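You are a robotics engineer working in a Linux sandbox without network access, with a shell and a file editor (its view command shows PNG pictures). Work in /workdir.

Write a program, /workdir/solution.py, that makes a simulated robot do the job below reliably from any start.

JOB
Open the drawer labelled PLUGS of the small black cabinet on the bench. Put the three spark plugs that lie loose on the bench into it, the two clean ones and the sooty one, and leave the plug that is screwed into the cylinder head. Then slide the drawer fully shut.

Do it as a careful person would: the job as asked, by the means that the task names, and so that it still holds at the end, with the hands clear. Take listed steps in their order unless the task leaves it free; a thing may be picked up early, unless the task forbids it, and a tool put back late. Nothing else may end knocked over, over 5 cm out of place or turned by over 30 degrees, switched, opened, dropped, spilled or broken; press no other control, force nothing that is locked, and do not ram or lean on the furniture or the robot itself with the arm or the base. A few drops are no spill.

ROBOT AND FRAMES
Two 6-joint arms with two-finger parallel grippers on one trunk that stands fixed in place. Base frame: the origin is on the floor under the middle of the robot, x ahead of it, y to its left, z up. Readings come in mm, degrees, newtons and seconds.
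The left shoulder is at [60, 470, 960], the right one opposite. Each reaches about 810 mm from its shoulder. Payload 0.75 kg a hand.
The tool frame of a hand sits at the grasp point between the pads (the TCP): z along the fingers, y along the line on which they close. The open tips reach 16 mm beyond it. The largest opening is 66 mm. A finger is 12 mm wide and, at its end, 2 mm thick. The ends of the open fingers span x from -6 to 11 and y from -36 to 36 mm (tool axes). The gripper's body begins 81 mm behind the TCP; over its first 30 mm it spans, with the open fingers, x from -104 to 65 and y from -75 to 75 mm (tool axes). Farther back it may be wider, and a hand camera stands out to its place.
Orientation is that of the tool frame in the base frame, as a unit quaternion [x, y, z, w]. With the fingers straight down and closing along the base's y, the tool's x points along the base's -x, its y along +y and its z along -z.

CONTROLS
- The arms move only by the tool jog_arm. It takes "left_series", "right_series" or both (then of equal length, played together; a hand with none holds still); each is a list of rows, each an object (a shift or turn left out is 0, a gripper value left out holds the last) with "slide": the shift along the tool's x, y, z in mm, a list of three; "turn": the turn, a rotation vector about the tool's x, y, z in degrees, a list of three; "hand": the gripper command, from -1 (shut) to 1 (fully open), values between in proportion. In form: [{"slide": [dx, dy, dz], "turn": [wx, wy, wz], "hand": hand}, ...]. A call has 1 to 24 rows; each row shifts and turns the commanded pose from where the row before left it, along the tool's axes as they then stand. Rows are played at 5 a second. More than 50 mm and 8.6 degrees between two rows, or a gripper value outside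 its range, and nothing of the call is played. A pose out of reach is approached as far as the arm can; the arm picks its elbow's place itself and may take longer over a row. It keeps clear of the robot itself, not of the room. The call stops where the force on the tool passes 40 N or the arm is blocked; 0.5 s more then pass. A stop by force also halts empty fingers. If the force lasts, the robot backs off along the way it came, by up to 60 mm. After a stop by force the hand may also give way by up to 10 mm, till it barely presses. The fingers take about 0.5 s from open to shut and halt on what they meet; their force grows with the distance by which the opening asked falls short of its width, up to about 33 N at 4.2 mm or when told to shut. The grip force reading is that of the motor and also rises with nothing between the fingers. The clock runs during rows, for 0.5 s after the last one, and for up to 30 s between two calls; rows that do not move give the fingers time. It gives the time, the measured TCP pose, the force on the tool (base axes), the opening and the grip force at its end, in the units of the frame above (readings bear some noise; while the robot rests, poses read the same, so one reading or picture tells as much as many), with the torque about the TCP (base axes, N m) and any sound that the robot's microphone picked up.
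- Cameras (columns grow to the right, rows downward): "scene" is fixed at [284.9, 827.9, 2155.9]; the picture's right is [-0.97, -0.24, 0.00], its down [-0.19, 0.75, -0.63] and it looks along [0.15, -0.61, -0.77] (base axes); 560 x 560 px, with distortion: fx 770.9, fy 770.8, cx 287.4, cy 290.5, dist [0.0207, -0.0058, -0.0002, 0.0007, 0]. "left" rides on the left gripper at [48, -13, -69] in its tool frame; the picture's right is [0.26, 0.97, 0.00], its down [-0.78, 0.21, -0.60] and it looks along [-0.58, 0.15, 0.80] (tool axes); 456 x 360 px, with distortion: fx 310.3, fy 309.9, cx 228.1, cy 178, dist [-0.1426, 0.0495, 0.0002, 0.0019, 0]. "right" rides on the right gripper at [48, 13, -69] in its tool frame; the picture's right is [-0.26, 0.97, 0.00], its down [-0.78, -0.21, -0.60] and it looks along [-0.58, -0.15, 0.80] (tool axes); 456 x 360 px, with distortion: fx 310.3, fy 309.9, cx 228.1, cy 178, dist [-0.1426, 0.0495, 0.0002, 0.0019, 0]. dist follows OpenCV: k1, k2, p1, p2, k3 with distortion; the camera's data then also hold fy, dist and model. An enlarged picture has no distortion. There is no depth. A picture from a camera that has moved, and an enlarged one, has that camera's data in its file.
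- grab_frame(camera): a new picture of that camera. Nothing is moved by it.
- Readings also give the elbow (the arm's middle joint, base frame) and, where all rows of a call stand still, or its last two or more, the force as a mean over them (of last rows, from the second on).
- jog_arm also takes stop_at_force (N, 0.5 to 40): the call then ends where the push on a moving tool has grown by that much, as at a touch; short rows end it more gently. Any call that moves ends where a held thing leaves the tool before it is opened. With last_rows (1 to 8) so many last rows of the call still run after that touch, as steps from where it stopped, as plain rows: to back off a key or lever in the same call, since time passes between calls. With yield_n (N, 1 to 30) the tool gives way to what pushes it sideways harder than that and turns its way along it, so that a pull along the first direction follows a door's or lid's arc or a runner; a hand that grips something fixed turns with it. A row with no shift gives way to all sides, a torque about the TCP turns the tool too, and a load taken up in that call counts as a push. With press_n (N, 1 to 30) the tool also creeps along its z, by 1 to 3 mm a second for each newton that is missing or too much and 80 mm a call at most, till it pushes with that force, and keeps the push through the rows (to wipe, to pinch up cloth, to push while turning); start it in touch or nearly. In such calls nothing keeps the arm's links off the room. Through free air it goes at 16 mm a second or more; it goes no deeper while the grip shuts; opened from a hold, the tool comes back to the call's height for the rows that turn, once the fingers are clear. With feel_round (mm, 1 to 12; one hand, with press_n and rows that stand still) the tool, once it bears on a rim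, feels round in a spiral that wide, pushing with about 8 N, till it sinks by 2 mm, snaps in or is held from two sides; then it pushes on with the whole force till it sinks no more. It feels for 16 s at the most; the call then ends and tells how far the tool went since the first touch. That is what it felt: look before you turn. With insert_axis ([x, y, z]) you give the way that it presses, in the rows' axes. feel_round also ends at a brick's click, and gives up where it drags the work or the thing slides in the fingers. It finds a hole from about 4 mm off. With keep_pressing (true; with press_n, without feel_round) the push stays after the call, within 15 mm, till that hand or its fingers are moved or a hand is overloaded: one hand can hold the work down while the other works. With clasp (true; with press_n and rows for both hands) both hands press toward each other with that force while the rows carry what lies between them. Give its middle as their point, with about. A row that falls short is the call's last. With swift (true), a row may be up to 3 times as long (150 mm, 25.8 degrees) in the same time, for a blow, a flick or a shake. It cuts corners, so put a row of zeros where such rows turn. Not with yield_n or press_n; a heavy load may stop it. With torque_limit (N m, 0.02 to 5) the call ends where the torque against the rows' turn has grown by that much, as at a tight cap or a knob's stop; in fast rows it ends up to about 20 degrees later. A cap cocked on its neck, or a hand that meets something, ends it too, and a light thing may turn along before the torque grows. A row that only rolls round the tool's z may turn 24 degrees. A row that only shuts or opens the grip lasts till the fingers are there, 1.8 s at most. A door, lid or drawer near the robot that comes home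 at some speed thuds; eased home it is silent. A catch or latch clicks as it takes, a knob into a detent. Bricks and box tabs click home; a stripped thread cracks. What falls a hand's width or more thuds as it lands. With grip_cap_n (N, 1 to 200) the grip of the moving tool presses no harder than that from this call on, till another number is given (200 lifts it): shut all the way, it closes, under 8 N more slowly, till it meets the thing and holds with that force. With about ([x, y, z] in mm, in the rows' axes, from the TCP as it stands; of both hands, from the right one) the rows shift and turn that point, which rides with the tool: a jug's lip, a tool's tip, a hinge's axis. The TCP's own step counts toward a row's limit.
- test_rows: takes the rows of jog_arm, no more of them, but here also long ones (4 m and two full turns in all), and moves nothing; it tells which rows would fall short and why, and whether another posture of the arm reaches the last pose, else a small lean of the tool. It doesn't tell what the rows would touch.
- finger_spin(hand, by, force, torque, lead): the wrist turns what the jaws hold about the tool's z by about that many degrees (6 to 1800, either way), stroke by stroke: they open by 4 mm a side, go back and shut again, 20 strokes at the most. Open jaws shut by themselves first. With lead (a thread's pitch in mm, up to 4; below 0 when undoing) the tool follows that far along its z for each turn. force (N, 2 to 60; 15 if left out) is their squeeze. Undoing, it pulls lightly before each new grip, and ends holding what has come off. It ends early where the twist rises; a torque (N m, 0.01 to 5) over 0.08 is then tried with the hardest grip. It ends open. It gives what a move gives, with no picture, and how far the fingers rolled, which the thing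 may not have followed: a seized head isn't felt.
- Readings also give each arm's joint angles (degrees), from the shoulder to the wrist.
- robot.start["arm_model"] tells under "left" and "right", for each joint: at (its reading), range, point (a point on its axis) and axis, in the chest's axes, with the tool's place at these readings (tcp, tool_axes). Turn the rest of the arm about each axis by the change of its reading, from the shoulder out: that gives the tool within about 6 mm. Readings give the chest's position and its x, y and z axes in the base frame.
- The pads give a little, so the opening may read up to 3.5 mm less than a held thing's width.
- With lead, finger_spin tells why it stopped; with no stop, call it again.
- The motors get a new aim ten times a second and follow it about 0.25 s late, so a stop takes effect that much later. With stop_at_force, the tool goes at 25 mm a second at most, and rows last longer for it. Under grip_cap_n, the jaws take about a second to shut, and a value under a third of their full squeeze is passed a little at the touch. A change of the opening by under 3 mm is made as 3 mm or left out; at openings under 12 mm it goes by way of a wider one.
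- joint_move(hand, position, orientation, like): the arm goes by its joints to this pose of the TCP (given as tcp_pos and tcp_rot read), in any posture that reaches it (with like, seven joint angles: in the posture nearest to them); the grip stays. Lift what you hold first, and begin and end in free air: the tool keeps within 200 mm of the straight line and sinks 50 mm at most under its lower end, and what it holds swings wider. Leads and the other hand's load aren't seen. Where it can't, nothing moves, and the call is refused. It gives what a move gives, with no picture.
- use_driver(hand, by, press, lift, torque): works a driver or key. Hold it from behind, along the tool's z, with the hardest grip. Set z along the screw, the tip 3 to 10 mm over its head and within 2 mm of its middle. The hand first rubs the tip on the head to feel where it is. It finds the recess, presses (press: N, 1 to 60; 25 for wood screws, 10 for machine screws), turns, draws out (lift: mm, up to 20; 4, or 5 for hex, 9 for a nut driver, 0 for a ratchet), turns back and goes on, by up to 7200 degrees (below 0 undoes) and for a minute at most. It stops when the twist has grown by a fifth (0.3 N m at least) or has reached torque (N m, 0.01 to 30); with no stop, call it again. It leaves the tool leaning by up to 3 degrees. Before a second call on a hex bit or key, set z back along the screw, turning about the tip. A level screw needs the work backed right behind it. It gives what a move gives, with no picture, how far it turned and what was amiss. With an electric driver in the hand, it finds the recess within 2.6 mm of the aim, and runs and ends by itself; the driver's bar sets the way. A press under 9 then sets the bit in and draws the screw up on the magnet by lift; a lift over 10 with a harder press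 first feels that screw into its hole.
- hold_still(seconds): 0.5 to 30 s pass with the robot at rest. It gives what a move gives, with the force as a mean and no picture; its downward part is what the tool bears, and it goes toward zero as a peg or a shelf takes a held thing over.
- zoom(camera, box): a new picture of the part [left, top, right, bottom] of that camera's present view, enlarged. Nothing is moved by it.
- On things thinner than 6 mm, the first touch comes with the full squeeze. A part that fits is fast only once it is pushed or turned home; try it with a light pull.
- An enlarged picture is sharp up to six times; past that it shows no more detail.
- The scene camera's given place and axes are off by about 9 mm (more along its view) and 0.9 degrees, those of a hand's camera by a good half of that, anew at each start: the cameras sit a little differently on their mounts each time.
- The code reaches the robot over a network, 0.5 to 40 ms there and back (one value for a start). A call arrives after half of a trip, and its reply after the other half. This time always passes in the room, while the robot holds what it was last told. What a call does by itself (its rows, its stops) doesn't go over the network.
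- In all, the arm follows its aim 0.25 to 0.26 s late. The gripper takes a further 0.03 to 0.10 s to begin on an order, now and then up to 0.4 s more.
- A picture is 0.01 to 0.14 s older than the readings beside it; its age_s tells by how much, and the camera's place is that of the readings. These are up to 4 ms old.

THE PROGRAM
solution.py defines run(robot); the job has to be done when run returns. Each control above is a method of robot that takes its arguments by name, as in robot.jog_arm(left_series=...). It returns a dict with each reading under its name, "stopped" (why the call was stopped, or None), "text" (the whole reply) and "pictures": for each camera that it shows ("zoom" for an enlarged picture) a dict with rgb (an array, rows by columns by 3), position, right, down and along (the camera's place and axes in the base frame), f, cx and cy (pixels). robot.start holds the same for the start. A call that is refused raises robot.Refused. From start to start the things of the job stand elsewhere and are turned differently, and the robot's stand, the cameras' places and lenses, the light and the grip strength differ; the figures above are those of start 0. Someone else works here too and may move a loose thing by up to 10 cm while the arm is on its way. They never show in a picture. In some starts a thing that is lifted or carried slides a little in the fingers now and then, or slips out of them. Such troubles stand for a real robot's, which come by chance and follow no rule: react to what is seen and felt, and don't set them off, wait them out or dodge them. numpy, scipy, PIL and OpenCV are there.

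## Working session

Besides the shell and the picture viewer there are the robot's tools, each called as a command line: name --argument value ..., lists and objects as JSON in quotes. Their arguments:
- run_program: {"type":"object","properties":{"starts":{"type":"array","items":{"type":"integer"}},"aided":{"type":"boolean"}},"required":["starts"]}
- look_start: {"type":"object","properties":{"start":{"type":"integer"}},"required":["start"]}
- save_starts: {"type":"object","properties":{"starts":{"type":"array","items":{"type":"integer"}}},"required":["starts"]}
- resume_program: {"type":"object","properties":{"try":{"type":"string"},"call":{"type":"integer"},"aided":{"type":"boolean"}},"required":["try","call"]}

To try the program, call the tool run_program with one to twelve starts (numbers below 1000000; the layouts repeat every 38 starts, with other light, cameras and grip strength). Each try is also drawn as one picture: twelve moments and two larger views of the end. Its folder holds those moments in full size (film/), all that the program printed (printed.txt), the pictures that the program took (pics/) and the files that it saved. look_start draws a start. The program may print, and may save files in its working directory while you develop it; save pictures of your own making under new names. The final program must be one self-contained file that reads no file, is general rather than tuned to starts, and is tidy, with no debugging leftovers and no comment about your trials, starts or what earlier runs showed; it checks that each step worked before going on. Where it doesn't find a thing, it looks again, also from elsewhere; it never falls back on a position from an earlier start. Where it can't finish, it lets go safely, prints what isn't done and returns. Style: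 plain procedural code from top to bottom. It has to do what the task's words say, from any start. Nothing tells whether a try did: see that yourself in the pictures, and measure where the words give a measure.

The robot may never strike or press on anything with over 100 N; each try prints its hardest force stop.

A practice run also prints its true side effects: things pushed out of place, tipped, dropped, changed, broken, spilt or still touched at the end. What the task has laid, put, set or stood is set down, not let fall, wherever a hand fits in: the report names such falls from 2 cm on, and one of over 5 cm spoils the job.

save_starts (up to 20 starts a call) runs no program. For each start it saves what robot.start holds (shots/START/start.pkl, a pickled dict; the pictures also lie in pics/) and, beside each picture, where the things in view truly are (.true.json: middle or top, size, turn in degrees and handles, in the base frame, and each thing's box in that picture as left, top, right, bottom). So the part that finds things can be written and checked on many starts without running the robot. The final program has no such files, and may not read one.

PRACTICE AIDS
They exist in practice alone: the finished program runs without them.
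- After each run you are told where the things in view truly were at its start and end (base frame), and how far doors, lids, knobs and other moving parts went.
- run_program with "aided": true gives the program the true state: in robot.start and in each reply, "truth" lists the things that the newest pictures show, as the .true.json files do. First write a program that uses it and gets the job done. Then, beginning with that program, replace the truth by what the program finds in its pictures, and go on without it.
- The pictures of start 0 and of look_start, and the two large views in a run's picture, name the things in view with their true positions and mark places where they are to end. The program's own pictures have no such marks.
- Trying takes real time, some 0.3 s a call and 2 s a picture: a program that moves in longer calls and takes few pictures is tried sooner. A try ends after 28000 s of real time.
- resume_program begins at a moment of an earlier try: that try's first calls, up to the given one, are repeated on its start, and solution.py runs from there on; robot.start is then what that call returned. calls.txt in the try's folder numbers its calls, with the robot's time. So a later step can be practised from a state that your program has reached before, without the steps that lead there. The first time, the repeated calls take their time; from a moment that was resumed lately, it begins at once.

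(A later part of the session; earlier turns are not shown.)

```bash
cd /workdir/dev; sed -n 1,420p main.py
```

```text
"""Put the loose spark plugs into the cabinet's PLUGS drawer, then shut the drawer.

The cabinet's nine labels serve as a measuring target: they give its place, the height of the
bench and the errors of both arms and hand cameras. Plugs are found with the hand cameras. A plug
that the arm at the drawer cannot take is first passed on by way of a free place on the bench,
and one that no grasp reaches is raked into the open.
Lengths are in mm and angles in radians; poses are in the base frame unless said otherwise.
"""
from copy import copy
from itertools import product
from types import SimpleNamespace

import cv2
import numpy as np
from scipy.ndimage import map_coordinates
from scipy.optimize import least_squares
from scipy.spatial.transform import Rotation

DRAWER_NAME = 'PLUGS'
PLUG_COUNT = 3
HANDS = ('left', 'right')
UP = np.array([0., 0., 1.])

# The arms. Joints are counted from the shoulder, with the right arm's signs for both.
UPPER_ARM = np.array([59.55, 0., 300.])
FOREARM = 300.
WRIST_TO_TCP = 199.8
# From shoulder to wrist. Toward full stretch the joints' friction reads as a great force.
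EASY_STRETCH = 565.
MAX_STRETCH = 594.
JOINT_LOW = np.radians([-168, -95, 10, -168, 15, -168])
JOINT_HIGH = np.radians([168, 65, 170, 168, 120, 168])
LINK_TO_TOOL = np.array([[0., 0., 1.], [0., 1., 0.], [-1., 0., 0.]])
# Spread of an arm's unknown errors: joint zeros, shoulder place, camera place, camera turn.
ERROR_SPREAD = np.r_[np.radians([.7, .4, .4, 3, 1, 3]), [2.] * 3, [4.] * 3, np.radians([.5] * 3)]

# A hand, in tool axes, covered by balls (x, y, z, radius); a finger's y counts from its pad.
FINGER_BALLS = [(-.5, 1, 14.5, 2), (6, 1, 14.5, 2), (-2, 2, 8, 3.5), (7, 2, 8, 3.5), (-4, 4, 0, 5), (8, 4, 0, 5),
                (-6, 7, -10, 7), (9, 7, -10, 7), (-9, 10, -21, 10), (10, 10, -21, 10), (-13, 14, -34, 13),
                (12, 14, -34, 13), (-17, 17, -49, 15), (13, 17, -49, 15), (0, 18, -64, 18)]
BODY_BALLS = [(0, y, -84, 22) for y in (-64, -38, -13, 13, 38, 64)] + [
    (-10, 0, -112, 32), (-50, 0, -120, 18), (-82, -8, -113, 30), (-82, 8, -113, 30), (-5, 0, -152, 40)]
CAMERA_BALLS = [(3, 0, -12, 16), (-18, 0, -16, 10)]
FINGER_COUNT = 2 * len(FINGER_BALLS)
FINGERTIP = np.array([2.5, 0, 16])
PINCH = np.array([2.5, 0, 8.5])
HALF_VIEW = np.array([.70, .55])
OPENING = 66.
PICK_WIDTH = 34.
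RELEASE_WIDTH = 24.
EMPTY_WIDTH = 1.5
SPARE_ROOM = 22.

# The cabinet. Its frame sits on the top left label: x into the cabinet, y to the left, z up.
LABEL_SIZE = np.array([60.4, 15.5])
PITCH = np.array([106., 64.])
GRID = list(product(range(3), range(3)))
BENCH_Z = -172.3
CABINET_BOX = ([0, -271, BENCH_Z], [174, 59, 28])
# The free part of the bench, from its front edge on, and the other things behind it.
BENCH_AREA = np.array([[-148., -540.], [145., 540.]])
CLUTTER_BOX = ([140, -2000, BENCH_Z], [2000, 2000, BENCH_Z + 230])
# A drawer's parts, from the middle of its label: tab, front, sides and floor.
TAB_BOX = ([-22.5, -11.5, -28.5], [0, 11.5, -22.5])
DRAWER_BOXES = [([0, -51, -35.5], [3.5, 51, 20]), ([0, -49, -33], [145, -46.5, 13]),
                ([0, 46.5, -33], [145, 49, 13]), ([0, -49, -33], [145, 49, -30.3])]
DRAWER_FLOOR = -30.3
DRAWER_TRAVEL = 116.

# A plug, along its axis from the hexagon toward the terminal, covered by balls (place, radius).
PLUG_BALLS = np.array([(-27, 3), (-19, 7.5), (-11, 7.5), (-3, 10), (3, 10), (14, 7), (25, 7), (36, 6.5), (49, 2.5)])
PLUG_HEIGHT = 9.5
CERAMIC_WIDTH = (8.5, 13.5)
# Pairs of points (along, across) just inside and just outside its outline.
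OUTLINE = np.array([(s, r - 1.8, s, r + 1.8) for s, r in [
    (-23, 7.2), (-19, 7.2), (-15, 7.2), (-12, 7.2), (-6, 10), (-2, 10), (2, 10), (6, 10), (13, 6.5), (17, 6.5),
    (21, 6.5), (25, 6.2), (29, 5.8), (33, 5.8), (37, 5.5), (46, 2.4), (49, 2.4)]]
    + [(-24.5, 4, -29, 5), (-6.5, 8.8, -11, 9.3), (6.5, 8.5, 11, 9), (39, 3, 44, 5), (40, 2.5, 45, 4.5)])
# Grasps on the ceramic (place, lean, half turn of the hand), and ways to twist them (roll, skew).
GRASPS = np.array(list(product((24, 31), np.radians(np.arange(-45, 46, 11.25)), (0, np.pi))))
SQUARE = np.radians([(0, 0), (8, 0), (-8, 0), (15, 0), (-15, 0)])
TWISTED = np.radians(list(product((0, 8, -8, 15, -15), (0, 15, -15, 30, -30, 42, -42))))
STAND_OFF = 60.
PUT_RISE = 65.
RELAY_COST = 12.
# Bounds of a rake with shut fingers: its bearing, the place on the plug that it meets, how far behind and how
# high it starts, and the hand's azimuth, lean and roll.
RAKE_BOUNDS = np.array([(-7, 7), (-22, 44), (9, 32), (0, 12), (-7, 7), (0, 1.2), (-7, 7)])
RAKE_STROKE = 50.
MOST_RAKES = 6


class Trouble(Exception):
    """A step did not work."""


# ---------------------------------------------------------------- geometry

def unit(v):
    v = np.asarray(v, float)
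    return v / np.linalg.norm(v, axis=-1, keepdims=True)


def turn(axis, angle):
    """Rotation matrices about one of the axes 0, 1, 2."""
    angle = np.asarray(angle, float)
    i, j = (axis + 1) % 3, (axis + 2) % 3
    m = np.zeros(angle.shape + (3, 3))
    m[..., axis, axis] = 1
    m[..., i, i] = m[..., j, j] = np.cos(angle)
    m[..., j, i] = np.sin(angle)
    m[..., i, j] = -np.sin(angle)
    return m


def heading(yaw):
    return turn(2, yaw)[..., 0]


def lattice(*axes):
    return np.array(list(product(*axes)), float)


def spin(vector):
    return Rotation.from_rotvec(vector).as_matrix()


def flip(m):
    return np.swapaxes(m, -1, -2)


def apply(m, v):
    return (m @ np.asarray(v, float)[..., None])[..., 0]


def forward(shoulder, q):
    """TCP, tool axes and elbow for joint angles q."""
    upper = turn(2, q[..., 0]) @ turn(1, q[..., 1])
    fore = upper @ turn(1, q[..., 2] - np.pi / 2)
    axes = fore @ turn(0, q[..., 3]) @ turn(1, q[..., 4]) @ turn(0, q[..., 5]) @ LINK_TO_TOOL
    elbow = shoulder + upper @ UPPER_ARM
    return elbow + fore[..., 0] * FOREARM + axes[..., 2] * WRIST_TO_TCP, axes, elbow


def inverse(shoulder, tcp, axes):
    """Joint angles with the elbow up, and whether they are within easy reach."""
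    wrist = tcp - axes[..., 2] * WRIST_TO_TCP - shoulder
    far, upper = np.linalg.norm(wrist, axis=-1), np.linalg.norm(UPPER_ARM)
    rise = np.arcsin(wrist[..., 2] / far)
    at_shoulder = np.arccos(np.clip((upper**2 + far**2 - FOREARM**2) / (2 * upper * far), -1, 1))
    at_wrist = np.arccos(np.clip((FOREARM**2 + far**2 - upper**2) / (2 * FOREARM * far), -1, 1))
    waist = np.arctan2(wrist[..., 1], wrist[..., 0])
    lift = np.arctan2(UPPER_ARM[2], UPPER_ARM[0]) - rise - at_shoulder
    droop = at_wrist - rise
    m = flip(turn(2, waist) @ turn(1, droop)) @ axes @ LINK_TO_TOOL.T
    q = np.stack([waist, lift, droop - lift + np.pi / 2, np.arctan2(m[..., 1, 0], -m[..., 2, 0]),
                  np.arccos(np.clip(m[..., 0, 0], -1, 1)), np.arctan2(m[..., 0, 1], m[..., 0, 2])], -1)
    return q, (far < MAX_STRETCH) & (q > JOINT_LOW).all(-1) & (q < JOINT_HIGH).all(-1)


def stretch(arm, tcp, axes):
    return np.linalg.norm(tcp - axes[..., 2] * WRIST_TO_TCP - arm.shoulder, axis=-1)


def stretch_cost(arm, tcp, axes):
    return arm.strain * np.maximum(stretch(arm, tcp, axes) - EASY_STRETCH, 0)


def tool_pose(arm, q, error=None):
    """Where TCP, tool axes and elbow truly are when the joints read q."""
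    error = arm.error if error is None else error
    return forward(arm.shoulder + error[6:9], q + error[:6])


def joints_for(arm, tcp, axes):
    """Joint readings that truly put the tool at this pose."""
    q, ok = inverse(arm.shoulder + arm.error[6:9], tcp, axes)
    return q - arm.error[:6], ok


def camera_pose(arm, q, error=None):
    error = arm.error if error is None else error
    tcp, axes, _ = tool_pose(arm, q, error)
    return tcp + axes @ (arm.lens + error[9:12]), axes @ spin(error[12:15]) @ arm.lens_axes


def from_cabinet(cabinet, points):
    return np.asarray(points, float) @ turn(2, cabinet[3]).T + cabinet[:3]


def to_cabinet(cabinet, points):
    return (points - cabinet[:3]) @ turn(2, cabinet[3])


def label_place(cell, out=0.):
    return np.array([-out, -cell[0] * PITCH[0], -cell[1] * PITCH[1]])


def label_corners(cell, out=0.):
    signs = np.array([[0, 1, 1], [0, -1, 1], [0, -1, -1], [0, 1, -1]])
    return label_place(cell, out) + signs * np.r_[0, LABEL_SIZE / 2]


# ---------------------------------------------------------------- keeping clear

def hand_balls(arm, width):
    """Balls that cover a hand: centres in tool axes, and radii."""
    balls = [(x, side * (width / 2 + y), z, r) for side in (1, -1) for x, y, z, r in FINGER_BALLS]
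    balls += BODY_BALLS + [(*(arm.lens + offset), r) for *offset, r in CAMERA_BALLS]
    balls = np.array(balls, float)
    return balls[:, :3], balls[:, 3]


def furniture(job, out):
    """The cabinet with its drawer `out`, as low and high corners of boxes in the cabinet's frame."""
    tabs = [np.array(TAB_BOX) + label_place(cell, out if cell == job.cell else 0) for cell in GRID]
    drawer = [np.array(box) + label_place(job.cell, out) for box in DRAWER_BOXES] if out > 5 else []
    return np.array([CABINET_BOX] + tabs + drawer, float)


def boxes(job, out):
    """All that the arms keep away from."""
    return np.concatenate([furniture(job, out), [job.keep_out]])


def is_open(job):
    return job.out > DRAWER_TRAVEL - 10


def box_distance(points, corners):
    """Distance from points to the nearest of the boxes, below zero inside."""
    nearest = np.full(points.shape[:-1], np.inf, np.float32)
    points = points.astype(np.float32)
    for low, high in corners.astype(np.float32):
        x, y, z = (np.abs(points[..., i] - (low[i] + high[i]) / 2) - (high[i] - low[i]) / 2 for i in range(3))
        outside = np.sqrt(np.maximum(x, 0)**2 + np.maximum(y, 0)**2 + np.maximum(z, 0)**2)
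        nearest = np.minimum(nearest, outside + np.minimum(np.maximum(np.maximum(x, y), z), 0))
    return nearest


def arm_balls(job, arm, q, width):
    """Balls that cover hand and forearm, in the cabinet's frame; the fingers come first."""
    tcp, axes, elbow = tool_pose(arm, q)
    centres, radii = hand_balls(arm, width)
    wrist = tcp - axes[..., 2] * WRIST_TO_TCP
    forearm = wrist[..., None, :] + np.linspace(0, .6, 5)[:, None] * (elbow - wrist)[..., None, :]
    centres = np.concatenate([tcp[..., None, :] + centres @ flip(axes), forearm], -2)
    return to_cabinet(job.cabinet, centres), np.r_[radii, [42] * 5]


def clearance(job, arm, q, floor=BENCH_Z + 20):
    """The least room between the arm, with what it holds, and the things around or the level `floor`."""
    centres, radii = arm_balls(job, arm, q, arm.asked if arm.held is None else 22)
    if arm.held is not None:
        tcp, axes, _ = tool_pose(arm, q)
        centres = np.concatenate([centres, to_cabinet(job.cabinet, tcp[..., None, :] + arm.held @ flip(axes))], -2)
        radii = np.r_[radii, [11] * len(arm.held)]
    return (np.minimum(box_distance(centres, boxes(job, job.out)), centres[..., 2] - floor) - radii).min(-1)


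def hazard(job, places):
    """How bad it is to carry a plug at these places: high up near the bench's edge, or over the cabinet."""
    x, y, z = np.moveaxis(to_cabinet(job.cabinet, places), -1, 0)
    over_cabinet = (x > -12) & (y > CABINET_BOX[0][1] - 12) & (y < CABINET_BOX[1][1] + 12)
    over_drawer = (x > 10 - job.out) & (np.abs(y - label_place(job.cell)[1]) < 40) & (z > 0)
    near_edge = np.maximum(40 + .35 * (z - BENCH_Z) - (x - BENCH_AREA[0, 0]), 0) / 15
    return np.where(over_cabinet, 3, np.where(over_drawer, 0, near_edge))


def leg_cost(job, arm, a, b, ends):
    """The cost of going straight from joint readings a to b; endless without room to spare.

    Near the `ends` of the whole way, given as places with the room there, less room is enough."""
    q = np.linspace(*np.broadcast_arrays(a, b), 24, axis=-2)
    tcp, axes, _ = tool_pose(arm, q)
    need = np.minimum(np.min([room + .15 * np.linalg.norm(tcp - end, axis=-1) for end, room in ends], 0), SPARE_ROOM)
    weights = 1 + stretch_cost(arm, tcp, axes) / 5
    if arm.held is not None:
        weights = weights + hazard(job, tcp + axes @ arm.held.mean(0))
    length = (np.linalg.norm(np.diff(tcp, axis=-2), axis=-1) * weights[..., 1:]).sum(-1)
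    return np.where((clearance(job, arm, q) >= need).all(-1), length + 60 * np.linalg.norm(b - a, axis=-1), np.inf)


def in_range(arm, q):
    return (q > JOINT_LOW).all(-1) & (q < JOINT_HIGH).all(-1) & (stretch(arm, *tool_pose(arm, q)[:2]) < MAX_STRETCH)


def route(job, arm, goal):
    """Joint readings by which the arm gets to `goal` with room to spare; None if there is no way."""
    start = arm.q
    ends = [(tool_pose(arm, q)[0], min(clearance(job, arm, q), SPARE_ROOM) - 2) for q in (start, goal)]
    best, path = leg_cost(job, arm, start, goal, ends), np.linspace(start, goal, 4)[1:3]
    if best < np.inf and arm.held is None:
        return [goal]
    offsets = np.radians(lattice((-14, 0, 14), (0, -8, -16, -28, -42), (-14, 0, 14, 30), [0], (0, -18), [0]))
    vias = (np.linspace(start, goal, 3)[:, None] + offsets).reshape(-1, 6)
    vias = vias[in_range(arm, vias)]
    vias = vias[clearance(job, arm, vias) > SPARE_ROOM / 2]
    first, last = leg_cost(job, arm, start, vias, ends), leg_cost(job, arm, vias, goal, ends)
    places = tool_pose(arm, vias)[0]
    hope = first[:, None] + np.linalg.norm(places[:, None] - places, axis=-1) + last
    for pairs in np.array_split(np.argsort(hope, axis=None)[:1500], 5):
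        if len(pairs):
            i, j = np.unravel_index(pairs, hope.shape)
            total = first[i] + leg_cost(job, arm, vias[i], vias[j], ends) + last[j]
            if total.min() < best:
                best, path = total.min(), vias[[i[total.argmin()], j[total.argmin()]]]
        if best < np.inf:
            return [*(path if arm.held is None else safer_vias(job, arm, path, goal, ends)), goal]
    return None


def safer_vias(job, arm, vias, goal, ends):
    """Shift the two vias of a way about at random, and keep what lowers its cost."""
    for spread in np.repeat([.14, .09, .05], 3):
        trials = vias + spread * job.dice.normal(size=(90, 2, 6)) * (job.dice.random((90, 2, 6)) < .5)
        trials = np.concatenate([[vias], trials[in_range(arm, trials).all(1)]])
        a, b = trials[:, 0], trials[:, 1]
        vias = trials[sum(leg_cost(job, arm, *leg, ends) for leg in ((arm.q, a), (a, b), (b, goal))).argmin()]
    return vias


# ---------------------------------------------------------------- moving

def note(job, reply):
    """Take over the readings of a reply."""
    for arm in job.arms.values():
        axes = Rotation.from_quat(reply[arm.name + '_tcp_rot']).as_matrix()
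        arm.q = inverse(arm.shoulder, np.array(reply[arm.name + '_tcp_pos'], float), axes)[0]
        arm.width = reply[arm.name + '_grip_width']


def lag(arm, q, way):
    """How far the soft joints rest from their command, by weight and by friction against `way`."""
    load = .012 * np.linalg.norm((forward(arm.shoulder, q)[0] - arm.shoulder)[:2])
    return np.radians([0, .19 * load, 0, 0, 0, 0] - way * [.12, .14 * load, .3, .15, .15, .2])


def play(job, arm, rows):
    """Play rows; returns why they were stopped, or None."""
    for first in range(0, len(rows), 24):
        reply = job.robot.jog_arm(**{arm.name + '_series': rows[first:first + 24]})
        note(job, reply)
        if reply['stopped']:
            arm.aim, arm.trim = arm.q.copy(), np.zeros(6)
            return reply['stopped']
    return None


def rows_to(arm, aim, step):
    """Rows that take the commanded joints straight to `aim`."""
    fewest = int(np.degrees(np.abs(aim - arm.aim)[:3].max()) / (.25 * step)) + 1
    for count in range(fewest, fewest + 400):
        tcp, axes, _ = forward(arm.shoulder, np.linspace(arm.aim, aim, count + 1))
        slides = apply(flip(axes[:-1]), np.diff(tcp, axis=0))
        turns = np.degrees(Rotation.from_matrix(flip(axes[:-1]) @ axes[1:]).as_rotvec())
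        if np.linalg.norm(slides, axis=1).max() < step and np.linalg.norm(turns, axis=1).max() < 8:
            break
    arm.aim = aim
    return [{'slide': s.tolist(), 'turn': t.tolist()} for s, t in zip(slides, turns)]


def rows_along(arm, path, step):
    """Rows that take the joints through the readings in `path`, with their lag allowed for."""
    rows, last = [], arm.q
    for goal in path:
        way = np.where(np.abs(goal - last) > np.radians(.1), np.sign(goal - last), arm.way)
        for q in (last + (goal - last) * min(1, .03 / (np.abs(goal - last).max() + 1e-9)), goal):
            aim = q - lag(arm, q, way) + arm.trim
            if np.abs(aim - arm.aim).max() > 1e-6:
                rows += rows_to(arm, aim, step)
        arm.way, last = way, goal
    return rows


def follow(job, arm, path, step=35., rest=1):
    """Move along `path` at up to `step` mm a row.

    Near full stretch, go on after a force stop as long as that gains ground, and shun such postures afterward."""
    for _ in range(10):
        corners = np.array([arm.q, *path])
        stopped = play(job, arm, rows_along(arm, path, step) + [{'slide': [0, 0, 0]}] * rest)
        if not stopped:
            return
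        if ('force' not in stopped or stretch(arm, *tool_pose(arm, arm.q)[:2]) < EASY_STRETCH
                or np.abs(arm.q - corners[0]).max() < np.radians(.3)):
            break
        leg = np.linalg.norm(np.linspace(corners[:-1], corners[1:], 30) - arm.q, axis=-1).min(0).argmin()
        path, step, arm.strain = path[leg:], min(step, 15), min(arm.strain + .2, .9)
    raise Trouble(f'the {arm.name} arm {stopped}')


def shortfall(arm, goal):
    return tool_pose(arm, goal)[0] - tool_pose(arm, arm.q)[0]


def settle(job, arm, goal, tolerance=2.):
    """In free air, work off what the joints fall short of `goal`."""
    for _ in range(6):
        arm.trim = arm.aim - arm.q + lag(arm, arm.q, arm.way)
        if np.linalg.norm(shortfall(arm, goal)) < tolerance:
            return
        follow(job, arm, [goal])


def set_fingers(job, arm, width):
    if width != arm.asked:
        arm.asked = width
        if play(job, arm, [{'hand': 2 * width / OPENING - 1}] * 3):
            play(job, arm, [{'hand': 2 * width / OPENING - 1}] * 3)


def line(arm, q, shift, leaning=False):
    """Joint readings along a straight shift of the TCP from q, and whether all are in reach.

    With `leaning`, the tool tips on the way as far as is needed to keep the arm from stretching further."""
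    tcp, axes, _ = tool_pose(arm, q)
    tips = np.radians(np.arange(0, 19 if leaning else 1, 3))[:, None] * unit(np.cross(axes[:, 2], tcp - arm.shoulder))
    limit = max(stretch(arm, tcp, axes), EASY_STRETCH)
    tip = tips[np.maximum(stretch(arm, tcp + shift, spin(tips) @ axes), limit).argmin()]
```

```bash
cd /workdir/dev; sed -n 420,960p main.py
```

```text
    tip = tips[np.maximum(stretch(arm, tcp + shift, spin(tips) @ axes), limit).argmin()]
    parts = np.linspace(0, 1, int(np.linalg.norm(shift) / 12) + 2)[1:, None]
    path, ok = joints_for(arm, tcp + parts * shift, spin(parts * tip) @ axes)
    return path, ok.all()


# ---------------------------------------------------------------- pictures

def picture_axes(picture):
    axes = np.column_stack([picture['right'], picture['down'], picture['along']])
    return Rotation.from_matrix(axes).as_matrix()


def take_view(job, arm):
    """A picture of the hand's camera without distortion, with the camera's true pose."""
    picture = job.robot.grab_frame(camera=arm.name)['pictures'][arm.name]
    f, centre, rgb = picture['f'], np.array([picture['cx'], picture['cy']]), picture['rgb']
    if 'dist' in picture:
        given = np.array([[f, 0, centre[0]], [0, picture['fy'], centre[1]], [0, 0, 1]])
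        plain = np.array([[f, 0, centre[0]], [0, f, centre[1]], [0, 0, 1]])
        maps = cv2.initUndistortRectifyMap(given, np.array(picture['dist'], float), None, plain,
                                           rgb.shape[1::-1], cv2.CV_32FC1)
        rgb = cv2.remap(rgb, *maps, cv2.INTER_CUBIC, borderMode=cv2.BORDER_REPLICATE)
    axes = picture_axes(picture) @ arm.lens_axes.T
    q = inverse(arm.shoulder, np.array(picture['position']) - axes @ arm.lens, axes)[0]
    view = SimpleNamespace(arm=arm, q=q, rgb=rgb, f=f, centre=centre, width=arm.width)
    view.eye, view.axes = camera_pose(arm, q)
    return view


def project(view, points, pose=None):
    eye, axes = pose or (view.eye, view.axes)
    local = (points - eye) @ axes
    return local[..., :2] / np.maximum(local[..., 2:], 1e-3) * view.f + view.centre


def rays(view, pixels, axes=None):
    local = np.concatenate([(pixels - view.centre) / view.f, np.ones(pixels.shape[:-1] + (1,))], -1)
    return local @ (view.axes if axes is None else axes).T


def sample(image, pixels):
    return map_coordinates(image, [pixels[..., 1], pixels[..., 0]], order=1, mode='nearest')


# ---------------------------------------------------------------- the labels

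def sharpen_quad(grey, quad):
    """Move a bright quadrilateral's sides onto its edges; None unless these are straight."""
    lines, across = [], np.arange(-2.5, 2.6, .25)
    for a, b in zip(quad, np.roll(quad, -1, 0)):
        normal = unit([b[1] - a[1], a[0] - b[0]])
        normal *= np.sign(normal @ (a - quad.mean(0)))
        base = a + np.linspace(.15, .85, 14)[:, None] * (b - a)
        profile = sample(grey, base[:, None] + across[:, None] * normal)
        fall = profile[:, :-2] - profile[:, 2:]
        fall = np.maximum(fall - .4 * fall.max(1, keepdims=True), 0) + 1e-6
        edge = base + ((fall * across[1:-1]).sum(1) / fall.sum(1))[:, None] * normal
        dx, dy, x, y = cv2.fitLine(edge.astype(np.float32), cv2.DIST_HUBER, .3, .01, .01).ravel()
        lines.append(np.array([dy, -dx, dx * y - dy * x], float))
        if np.abs(edge @ lines[-1][:2] + lines[-1][2]).max() > 1:
            return None
    corners = np.cross(np.roll(lines, 1, 0), lines)
    if np.abs(corners[:, 2]).min() < .1:
        return None
    corners = corners[:, :2] / corners[:, 2:]
    return corners if cv2.isContourConvex(corners.astype(np.float32)) else None


def bright_quads(view):
    """Bright quadrilaterals, each clockwise from the corner that is top left in the room."""
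    grey = view.rgb.astype(np.float32).mean(2)
    white = cv2.GaussianBlur(view.rgb.min(2), (0, 0), .6)
    limit = np.array(grey.shape[::-1]) - 4
    quads = []
    for level in range(48, 250, 12):
        for contour in cv2.findContours(np.uint8(white > level), cv2.RETR_LIST, cv2.CHAIN_APPROX_NONE)[0]:
            area = -cv2.contourArea(contour, True)
            if not 120 < area < .2 * grey.size:
                continue
            hull = cv2.convexHull(contour)
            if area < .7 * cv2.contourArea(hull) or len(hull) < 4:
                continue
            quad = cv2.approxPolyN(hull, 4, ensure_convex=True).reshape(-1, 2).astype(np.float32)
            if (len(quad) != 4 or cv2.contourArea(hull) < .9 * cv2.contourArea(quad) or quad.min() < 3
                    or (quad > limit).any() or np.linalg.norm(quad - np.roll(quad, 1, 0), axis=1).min() < 5
                    or any(np.linalg.norm(quad.mean(0) - other.mean(0)) < 4 for other in quads)):
                continue
            for _ in range(2):
                quad = quad if quad is None else sharpen_quad(grey, quad.astype(float))
            if quad is None:
                continue
            if cv2.contourArea(quad.astype(np.float32), True) < 0:
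                quad = quad[::-1]
            ahead = rays(view, quad)
            if ahead[:, 0].min() > .05:
                left = ahead[:, 1] / ahead[:, 0]
                first = np.argmax([np.roll(left, -k) @ [1, -1, -1, 1] for k in range(4)])
                quads.append(np.roll(quad, -first, 0))
    return quads


def grow_grid(view, seed, quads):
    """Labels that form a grid with the seed, by cell, and the camera's pose in the seed's frame."""
    ahead = rays(view, seed)
    face = ahead[:, 1:] / ahead[:, :1]
    depth = 2 * LABEL_SIZE[0] / np.linalg.norm(face.T @ [1, -1, -1, 1])
    if not .6 < depth * (face[:, 1] @ [1, 1, -1, -1]) / 2 / LABEL_SIZE[1] < 1.6:
        return {}, None
    cells, guess = {(0, 0): seed}, np.r_[-depth, -depth * face.mean(0), 0, 0, 0]
    while True:
        points = np.vstack([label_corners(cell) for cell in cells])
        pixels = np.vstack(list(cells.values()))
        fit = least_squares(lambda v: np.r_[(project(view, points, (v[:3], spin(v[3:]) @ view.axes))
                                             - pixels).ravel(), 4 * v[3:]], guess)
        guess, eye, axes = fit.x, fit.x[:3], spin(fit.x[3:]) @ view.axes
        slack = (14, 5) if len(cells) < 3 else (5, 2.5)
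        fitting = []
        for quad in quads:
            ahead = rays(view, quad, axes)
            corners = eye - ahead * eye[0] / ahead[:, :1]
            cell = tuple(int(v) for v in np.round(-corners[:, 1:].mean(0) / PITCH))
            miss = corners - label_corners(cell)
            if (cell not in cells and np.ptp(list(cells) + [cell], axis=0).max() < 3
                    and np.abs(miss.mean(0)).max() < slack[0] and np.abs(miss - miss.mean(0)).max() < slack[1]):
                fitting.append((np.abs(miss).max(), cell, quad))
        if not fitting:
            return (cells, (eye, axes)) if np.sqrt(np.mean(fit.fun**2)) < .8 else ({}, None)
        _, cell, cells[cell] = min(fitting, key=lambda entry: entry[0])


def find_grid(view):
    """The largest grid of labels in a view, and the cabinet frame that its cell (0, 0) would give."""
    quads = bright_quads(view)
    cells, pose = {}, None
    for seed in quads:
        if not any(seed is quad for quad in cells.values()):
            cells, pose = max((cells, pose), grow_grid(view, seed, quads), key=lambda grid: len(grid[0]))
    if len(cells) < 3:
        return {}, None
    axes = view.axes @ pose[1].T
    yaw = np.arctan2(axes[1, 0] - axes[0, 1], axes[0, 0] + axes[1, 1])
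    return cells, np.r_[view.eye - turn(2, yaw) @ pose[0], yaw]


def calibrate(job):
    """Fit the cabinet's pose and both arms' errors to all labels seen so far."""
    arms = list(job.arms.values())

    def misfit(v):
        errors = {arm.name: v[4 + 15 * i:19 + 15 * i] * ERROR_SPREAD for i, arm in enumerate(arms)}
        parts = [v[4:]]
        for view, points, pixels in job.sights:
            pose = camera_pose(view.arm, view.q, errors[view.arm.name])
            miss = (project(view, from_cabinet(v[:4], points), pose) - pixels).ravel()
            parts.append(miss / (1 + miss**2)**.25 * 2 / np.sqrt(len(points)))
        return np.concatenate(parts)

    guess = np.concatenate([job.cabinet] + [arm.error / ERROR_SPREAD for arm in arms])
    best = least_squares(misfit, guess, x_scale=np.r_[5, 5, 5, .01, np.ones(30)]).x
    job.cabinet = best[:4]
    for i, arm in enumerate(arms):
        arm.error = best[4 + 15 * i:19 + 15 * i] * ERROR_SPREAD
    for view, _, _ in job.sights:
        view.eye, view.axes = camera_pose(view.arm, view.q)


def add_sight(job, view):
    """Keep the labels in this view for the calibration; returns whether there were enough."""
    cells, frame = find_grid(view)
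    if not cells:
        return False
    offset = -to_cabinet(job.cabinet, frame[:3])[1:] / PITCH
    cells = {tuple(int(v) for v in np.round(cell + offset)): quad for cell, quad in cells.items()}
    if np.abs(offset - np.round(offset)).max() > .42 or any(cell not in GRID for cell in cells):
        return False
    job.sights.append((view, np.vstack([label_corners(cell) for cell in cells]), np.vstack(list(cells.values()))))
    for cell, quad in cells.items():
        job.lettering.setdefault(cell, []).append(straighten_label(view, quad))
    return True


def straighten_label(view, quad):
    frame = np.float32([[0, 0], [160, 0], [160, 40], [0, 40]]) - .5
    warp = cv2.getPerspectiveTransform(quad.astype(np.float32), frame)
    return cv2.warpPerspective(view.rgb.astype(np.float32).mean(2), warp, (160, 40), flags=cv2.INTER_CUBIC)


def ink_pattern(ink):
    """Lettering cropped to its extent and scaled to a fixed size, for comparison."""
    rows, columns = (np.flatnonzero(total > .3 * total.mean()) for total in (ink.sum(1), ink.sum(0)))
    pattern = cv2.resize(ink[rows[0]:rows[-1] + 1, columns[0]:columns[-1] + 1], (100, 20), interpolation=cv2.INTER_AREA)
    pattern = cv2.GaussianBlur(pattern, (0, 0), 1.2).ravel()
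    return unit(pattern - pattern.mean())


def likeness(labels, word):
    """How much the straightened pictures of one label look like the word, up to 1."""
    grey = np.mean(labels, 0)[2:-2, 3:-3]
    paper, black = np.percentile(grey, [85, 3])
    seen = np.clip((paper - grey) / (paper - black + 1e-6) - .3, 0, 1) + 1e-9
    drawn = np.zeros((120, 120 * len(word)), np.uint8)
    cv2.putText(drawn, word, (20, 100), cv2.FONT_HERSHEY_SIMPLEX, 3.5, 255, 14)
    return ink_pattern(seen) @ ink_pattern(np.float32(drawn))


# ---------------------------------------------------------------- seeing plugs

def in_sight(job, eyes, targets):
    """Whether the cabinet leaves the way free between camera places and targets."""
    eyes, targets = to_cabinet(job.cabinet, eyes), to_cabinet(job.cabinet, targets)
    free = True
    for low, high in furniture(job, job.out):
        a, b = ((corner - eyes) / (targets - eyes + 1e-9) for corner in (low, high))
        free = free & (np.maximum(np.minimum(a, b).max(-1), 0) > np.minimum(np.maximum(a, b).min(-1), .98))
    return free


def in_picture(arm, q, width, points):
    """Whether points lie in the hand camera's picture, clear of the fingers."""
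    eye, axes = camera_pose(arm, q)
    local = (points - eye[..., None, :]) @ axes
    free = (np.abs(local[..., :2]) < local[..., 2:] * HALF_VIEW).all(-1)
    centres, radii = hand_balls(arm, width)
    fingers = (centres[:FINGER_COUNT] - arm.lens - arm.error[9:12]) @ arm.lens_axes
    cover = np.arcsin(np.minimum((radii[:FINGER_COUNT] + 2) / np.linalg.norm(fingers, axis=1), 1))
    return free & (unit(local) @ unit(fingers).T < np.cos(cover)).all(-1)


def shows(job, arm, q, width, points):
    return in_picture(arm, q, width, points) & in_sight(job, camera_pose(arm, q)[0][..., None, :], points)


def log_colours(view):
    return np.log(cv2.GaussianBlur(view.rgb.astype(np.float32), (0, 0), .7) + 12)


def plug_ends(plug, extra=0.):
    return plug.place + np.array([[-24 - extra], [10], [44 + extra]]) * heading(plug.yaw)


def outline_fit(view, colours, poses, height):
    """How well lying plugs at these poses (x, y, yaw) explain the picture.

    Gives the outline's score in all, the contrast of the white ceramic, and that of its faintest part."""
    place = np.c_[poses[:, :2], np.full(len(poses), height)][:, None, None]
    along = heading(poses[:, 2])[:, None, None]
    across = unit(np.cross(along, place - view.eye))
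    place = place + 4 * np.cross(along, across)
    inner, outer = OUTLINE[:, :2], OUTLINE[:, 2:]
    points = np.stack([inner, outer, outer + 4 * unit(outer - inner)])
    points = np.concatenate([points, points * [1, -1]], 1)
    pixels = project(view, place + points[..., :1] * along + points[..., 1:] * across).astype(np.float32)
    pixels = pixels.reshape(len(poses), -1, 2)
    seen = cv2.remap(colours, pixels, None, cv2.INTER_LINEAR, borderMode=cv2.BORDER_REPLICATE)
    inside, outside, beyond = np.moveaxis(seen.reshape(len(poses), 3, -1, 3), 1, 0)
    white = np.tile((inner[:, 0] > 9) & (inner[:, 0] < 42), 2)
    ceramic = np.tanh((inside.min(-1) - outside.min(-1))[:, white] / .4)
    metal = np.tanh(np.abs(inside - outside).max(-1)[:, ~white] / .3)
    unrest = np.tanh(np.abs(beyond - outside).max(-1) / .4)
    return ceramic.mean(1) + metal.mean(1) - unrest.mean(1), ceramic.mean(1), np.sort(ceramic, 1)[:, :5].mean(1)


def white_bars(view, colours, low, high, height):
    """Poses (x, y, yaw) of the most ceramic-like streaks on the level plane within these bounds."""
    xs, ys = (np.arange(a - 30, b + 30, 2.) for a, b in zip(low, high))
    points = np.stack(np.broadcast_arrays(xs, ys[:, None], height), -1)
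    plane = cv2.remap(colours.min(2), project(view, points).astype(np.float32), None, cv2.INTER_LINEAR,
                      borderMode=cv2.BORDER_REPLICATE)
    yaws, responses = np.arange(12) * np.pi / 12, []
    for yaw in yaws:
        s, u = np.moveaxis(2 * np.mgrid[-11:12, -11:12][::-1].transpose(1, 2, 0) @ turn(2, yaw)[:2, :2], -1, 0)
        bars = [np.float32(np.exp(-(s / 14)**4 - ((u - offset) / 3)**2)) for offset in (0, -12, 12)]
        middle, *flanks = (cv2.filter2D(plane, -1, bar / bar.sum()) for bar in bars)
        responses.append(middle - np.maximum(*flanks))
    best = np.max(responses, 0)
    rows, columns = np.nonzero((best > .15) & (best == cv2.dilate(best, np.ones((7, 7)))))
    order = np.argsort(-best[rows, columns])
    return np.c_[xs[columns], ys[rows], yaws[np.argmax(responses, 0)[rows, columns]]][order]


def blemish(view, colours, plug):
    """How uneven the ceramic looks. It tells a plug from its mirror image, as the bright metal has a dark ring."""
    crest = plug.place + 4 * UP + np.linspace(12, 36, 33)[:, None] * heading(plug.yaw)
    return min(np.ptp(sample(colours.min(2), project(view, crest))), .5)


def plugs_in_view(job, view, low, high, height, cut=0.):
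    """The plugs in view at this height, within these bounds of the base frame; `cut` of their ends may be covered."""
    colours = log_colours(view)
    bars = white_bars(view, colours, low, high, height)
    bars = bars[shows(job, view.arm, view.q, view.width, np.c_[bars[:, :2], np.full(len(bars), height)])]
    found = []
    for (x, y, yaw), half_turn in product(bars[:25], (0, np.pi)):
        middle, yaw = np.array([x, y]), yaw + half_turn
        for reach in ((48, 4.5, .2), (6, 3, .1), (3, 1.5, .05), (1.5, .6, .025)):
            steps = lattice(*(np.linspace(-r, r, n) for r, n in zip(reach, (25 if reach[0] > 9 else 5, 5, 5))))
            middles = middle + steps[:, :2] @ turn(2, yaw)[:2, :2].T
            poses = np.c_[middles - 25 * heading(yaw + steps[:, 2])[:, :2], yaw + steps[:, 2]]
            score, _, faintest = outline_fit(view, colours, poses, height)
            i = score.argmax()
            middle, yaw = middles[i], poses[i, 2]
        plug = SimpleNamespace(place=np.r_[poses[i, :2], height], yaw=yaw, score=score[i])
        if (plug.score > 1.1 and faintest[i] > .6 and (plug.place[:2] > low).all() and (plug.place[:2] < high).all()
                and in_picture(view.arm, view.q, view.width, plug_ends(plug, -cut)).all()
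                and in_sight(job, view.eye, plug_ends(plug, -14)).all()):
            found.append(plug)
    plugs = []
    for plug in sorted(found, key=lambda plug: blemish(view, colours, plug) / 2 - plug.score):
        if all(plug_gap(plug.place, plug.yaw, other) > 6 for other in plugs):
            plugs.append(plug)
    return plugs


def axis_distance(points, plug):
    """Distance from points to a plug's axis."""
    along = heading(plug.yaw)
    nearest = plug.place + np.clip((points - plug.place) @ along, -22, 42)[..., None] * along
    return np.linalg.norm(points - nearest, axis=-1)


def plug_gap(place, yaw, other):
    """Distance between the axes of plugs lying at these poses and another one."""
    points = place[..., None, :] + np.linspace(-22, 42, 9)[:, None] * heading(yaw)[..., None, :]
    return axis_distance(points, other).min(-1)


# ---------------------------------------------------------------- getting about

def free_way(job, arm, goal):
    path = route(job, arm, goal)
    if path is None:
        raise Trouble(f'there is no free way for the {arm.name} arm')
    return path


def travel(job, arm, goal):
    """Bring an arm to the joint readings `goal`, after the other one has made room."""
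    for other in job.arms.values():
        if other is not arm and not other.parked:
            park(job, other)
    path, arm.parked = free_way(job, arm, goal), False
    follow(job, arm, path, rest=2)


def park(job, arm):
    follow(job, arm, free_way(job, arm, arm.home))
    arm.parked = True


def descend(job, arm, q, way_out):
    """Come in to q from the end of its way out. Errors are worked off just before it; a hand that hangs is urged on."""
    follow(job, arm, way_out[-2::-1], step=12)
    settle(job, arm, way_out[0], 1.5)
    trim = arm.trim
    for _ in range(3):
        follow(job, arm, [q], step=5, rest=2)
        if shortfall(arm, q)[2] > -2.5:
            break
        arm.trim = arm.trim + .8 * (q - arm.q)
    arm.trim = trim


def withdraw(job, arm, shift):
    follow(job, arm, line(arm, arm.q, shift)[0], step=15)


def back_off(job, arm):
    """Take a hand that is in a tight place straight to where it has the most room."""
    if clearance(job, arm, arm.q) > 15:
        return
    back, outward = -tool_pose(arm, arm.q)[1][:, 2], -heading(job.cabinet[3])
    ways = unit([UP, back, outward, UP + back + outward])
    paths = [line(arm, arm.q, STAND_OFF * way, leaning=True)[0] for way in ways]
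    follow(job, arm, max(paths, key=lambda path: np.minimum(clearance(job, arm, path), 15).sum()), step=10)


def effort(arm, choices):
    return np.linalg.norm((choices - arm.q) * [2, 2, 2, 1, 1, .6], axis=1)


def viewpoints(job, arm, target, eyes, margin=30.):
    """Joint readings, nearest first, from which the camera at one of `eyes` has the target above its fingers."""
    eyes = np.repeat(eyes[in_sight(job, eyes, target)], 12, axis=0)
    sight = unit(arm.lens_axes @ [0, -.24, 1])
    side = unit(np.cross(sight, [0, 1, 0]))
    ahead = unit(target - eyes)
    across = unit(np.cross(ahead, [.01, 1, .02]))
    rolls = turn(0, np.arange(len(eyes)) % 12 * np.pi / 6)
    in_room = np.stack([ahead, across, np.cross(ahead, across)], -1)
    axes = in_room @ rolls @ np.array([sight, side, np.cross(sight, side)])
    q, ok = joints_for(arm, eyes - axes @ arm.lens, axes)
    q = q[ok]
    q = q[clearance(job, arm, q) > margin]
    return q[np.argsort(effort(arm, q))]


def look_from(job, arm, choices):
    """Go to the first of these joint readings that has a free way, and take a picture."""
    for q in choices[:4]:
        if route(job, arm, q) is not None:
            travel(job, arm, q)
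            return take_view(job, arm)
    return None


def views_from(job, arm, choices, worth, count=3):
    """Pictures from up to so many of these joint readings: the most promising first, and each from a new place."""
    choices = choices[np.argsort(-worth, kind='stable')]
    for _ in range(count + 6):
        if not len(choices) or not count:
            return
        q, eyes = choices[0], camera_pose(arm, choices)[0]
        if route(job, arm, q) is None:
            choices = choices[np.abs(choices - q).max(1) > .3]
            continue
        choices, count = choices[np.linalg.norm(eyes - eyes[0], axis=1) > 45], count - 1
        travel(job, arm, q)
        yield take_view(job, arm)


# ---------------------------------------------------------------- the cabinet

def find_cabinet(job):
    """Look along the bench, from outside it, until all rows and columns of labels are in one picture."""
    for name, side in (('right', -130), ('left', 130), ('right', -380), ('left', 380)):
        arm = job.arms[name]
        height = arm.shoulder[2]
        target = np.array([600, side, height + 60])
        for _ in range(3):
            eyes = lattice((170, 210, 250), target[1] + np.arange(-200, 201, 50), height + np.array([130, 190]))
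            eyes = eyes[np.argsort(np.abs(eyes[:, 1] - target[1]), kind='stable')]
            choices = [viewpoints(job, arm, target, eyes[:count]) for count in (18, len(eyes))]
            view = look_from(job, arm, np.vstack(choices))
            cells, frame = find_grid(view) if view else ({}, None)
            if not cells:
                break
            low, high = np.min(list(cells), 0), np.max(list(cells), 0)
            if (high - low == 2).all():
                job.cabinet, job.keep_out = np.r_[from_cabinet(frame, label_place(low)), frame[3]], CLUTTER_BOX
                add_sight(job, view)
                calibrate(job)
                return
            target = from_cabinet(frame, label_place((low + high) / 2))
    raise Trouble('the cabinet was not found')


def survey_cabinet(job, arm):
    """Look at the labels from very different postures, which brings out the arm's errors."""
    eyes = lattice((-290, -240, -190), np.arange(-306, 95, 50), (-70, -10, 50, 110))
    weights = np.array([4, 3, 3, 1.2, 2, .7])
    visited = [view.q for view, _, _ in job.sights if view.arm is arm]
    for _ in range(11):
        middle = from_cabinet(job.cabinet, label_place((1, 1)))
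        choices = viewpoints(job, arm, middle, from_cabinet(job.cabinet, eyes), 40)
        choices = choices[np.abs(choices[:, 3]) < 2]
        if visited:
            novelty = np.min([np.linalg.norm((choices - q) * weights, axis=1) for q in visited], 0)
            choices = choices[np.argsort(-novelty, kind='stable')]
        visited += list(choices[:1])
        view = look_from(job, arm, choices)
        if view and add_sight(job, view):
            calibrate(job)
        if sum(seen.arm is arm for seen, _, _ in job.sights) >= 7:
            return
    raise Trouble(f'the {arm.name} camera could not measure the cabinet')


def choose_drawer(job):
    """Read the labels and take the one that says what the job names."""
    scores = sorted((likeness(labels, DRAWER_NAME), cell) for cell, labels in job.lettering.items())
    if scores[-1][0] < .65 or scores[-1][0] - scores[-2][0] < .15:
        raise Trouble(f'no label reads {DRAWER_NAME}')
    job.cell = scores[-1][1]


# ---------------------------------------------------------------- planning grasps

def plug_balls(place, along):
    """Centres of the balls that cover a plug whose hexagon is at `place`."""
    return place[..., None, :] + PLUG_BALLS[:, :1] * along[..., None, :]


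def plug_room(job, place, along, corners):
    balls = to_cabinet(job.cabinet, plug_balls(place, along))
    return (box_distance(balls, corners) - PLUG_BALLS[:, 1]).min(-1)


def grasp_frame(grasp):
    """TCP and tool axes of a grasp in the plug's frame, whose x runs from hexagon to terminal."""
    axes = turn(1, np.pi + grasp[..., 1]) @ turn(2, grasp[..., 2])
    return grasp[..., :1] * [1, 0, 0] - axes @ PINCH, axes


def hand_room(job, arm, q, width, out, plugs):
    """The least gap between a hand at work and the cabinet, the bench or other plugs."""
    room = []
    for part in np.array_split(q, len(q) // 3000 + 1):
        centres, radii = arm_balls(job, arm, part, width)
        gaps = box_distance(centres, boxes(job, out))
        for plug in plugs:
            gaps = np.minimum(gaps, axis_distance(from_cabinet(job.cabinet, centres), plug) - 10)
        gaps[:, FINGER_COUNT:] = np.minimum(gaps, centres[..., 2] - BENCH_Z)[:, FINGER_COUNT:] - 3
        room.append((gaps - radii).min(-1))
    return np.concatenate(room)


def room_cost(room, least):
    return np.where(room > least, .7 * np.maximum(12 - room, 0), np.inf)


def bench_grasps(job, arm, places, yaws, out, others, twists):
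    """For plugs lying at these places, and each grasp: its least cost and the joint readings for it.

    The hand may be rolled about the plug, or skewed to it so that the closing fingers turn it."""
    shape = len(places), len(GRASPS), len(twists)
    spot, kind, twist = (index.ravel() for index in np.indices(shape))
    roll, skew = twists[twist].T
    pinch = places[spot] + GRASPS[kind, :1] * heading(yaws[spot])
    along = heading(yaws[spot] + skew)
    axes = turn(2, yaws[spot] + skew) @ turn(0, roll) @ grasp_frame(GRASPS)[1][kind]
    tips, radii = hand_balls(arm, PICK_WIDTH)
    raised = np.maximum((radii - axes[:, 2] @ (tips - PINCH).T).max(-1) - PLUG_HEIGHT, 0)
    tcp = pinch - axes @ PINCH + raised[:, None] * UP
    (q, ok), (above, ok_above) = (joints_for(arm, tcp - axes[..., 2] * back, axes) for back in (0, STAND_OFF))
    ok = np.flatnonzero(ok & ok_above & (raised < 3.5))
    turned = plug_room(job, (pinch - GRASPS[kind, :1] * along)[ok], along[ok], furniture(job, out))
    ok = ok[(turned > 0) | (skew[ok] == 0)]
    room = np.minimum(hand_room(job, arm, q[ok], PICK_WIDTH, out, others),
                      hand_room(job, arm, above[ok], PICK_WIDTH, out, others) - 3)
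    cost = np.full(len(spot), np.inf)
    cost[ok] = room_cost(room, 2) + stretch_cost(arm, tcp[ok], axes[ok])
    cost = (cost + (GRASPS[kind, 1] / .55)**2 + (roll / .2)**2 + (skew / .12)**2 + raised).reshape(shape)
    best = cost.argmin(-1)[..., None]
    return cost.min(-1), np.take_along_axis(q.reshape(*shape, 6), best[..., None], -2)[..., 0, :]


def drawer_poses(job, out):
    """Ways to stand a plug on its thread end in the drawer so that it sinks to lie on the floor."""
    turns = lattice(np.radians(np.arange(0, 360, 10)), np.radians([17, 26, 35, 44]), np.radians([0, 14, -14, 28, -28]))
    feet = lattice(np.linspace(15, out - 12, 8), np.linspace(-34, 34, 7), DRAWER_FLOOR + np.array([1, 7, 13]))
```

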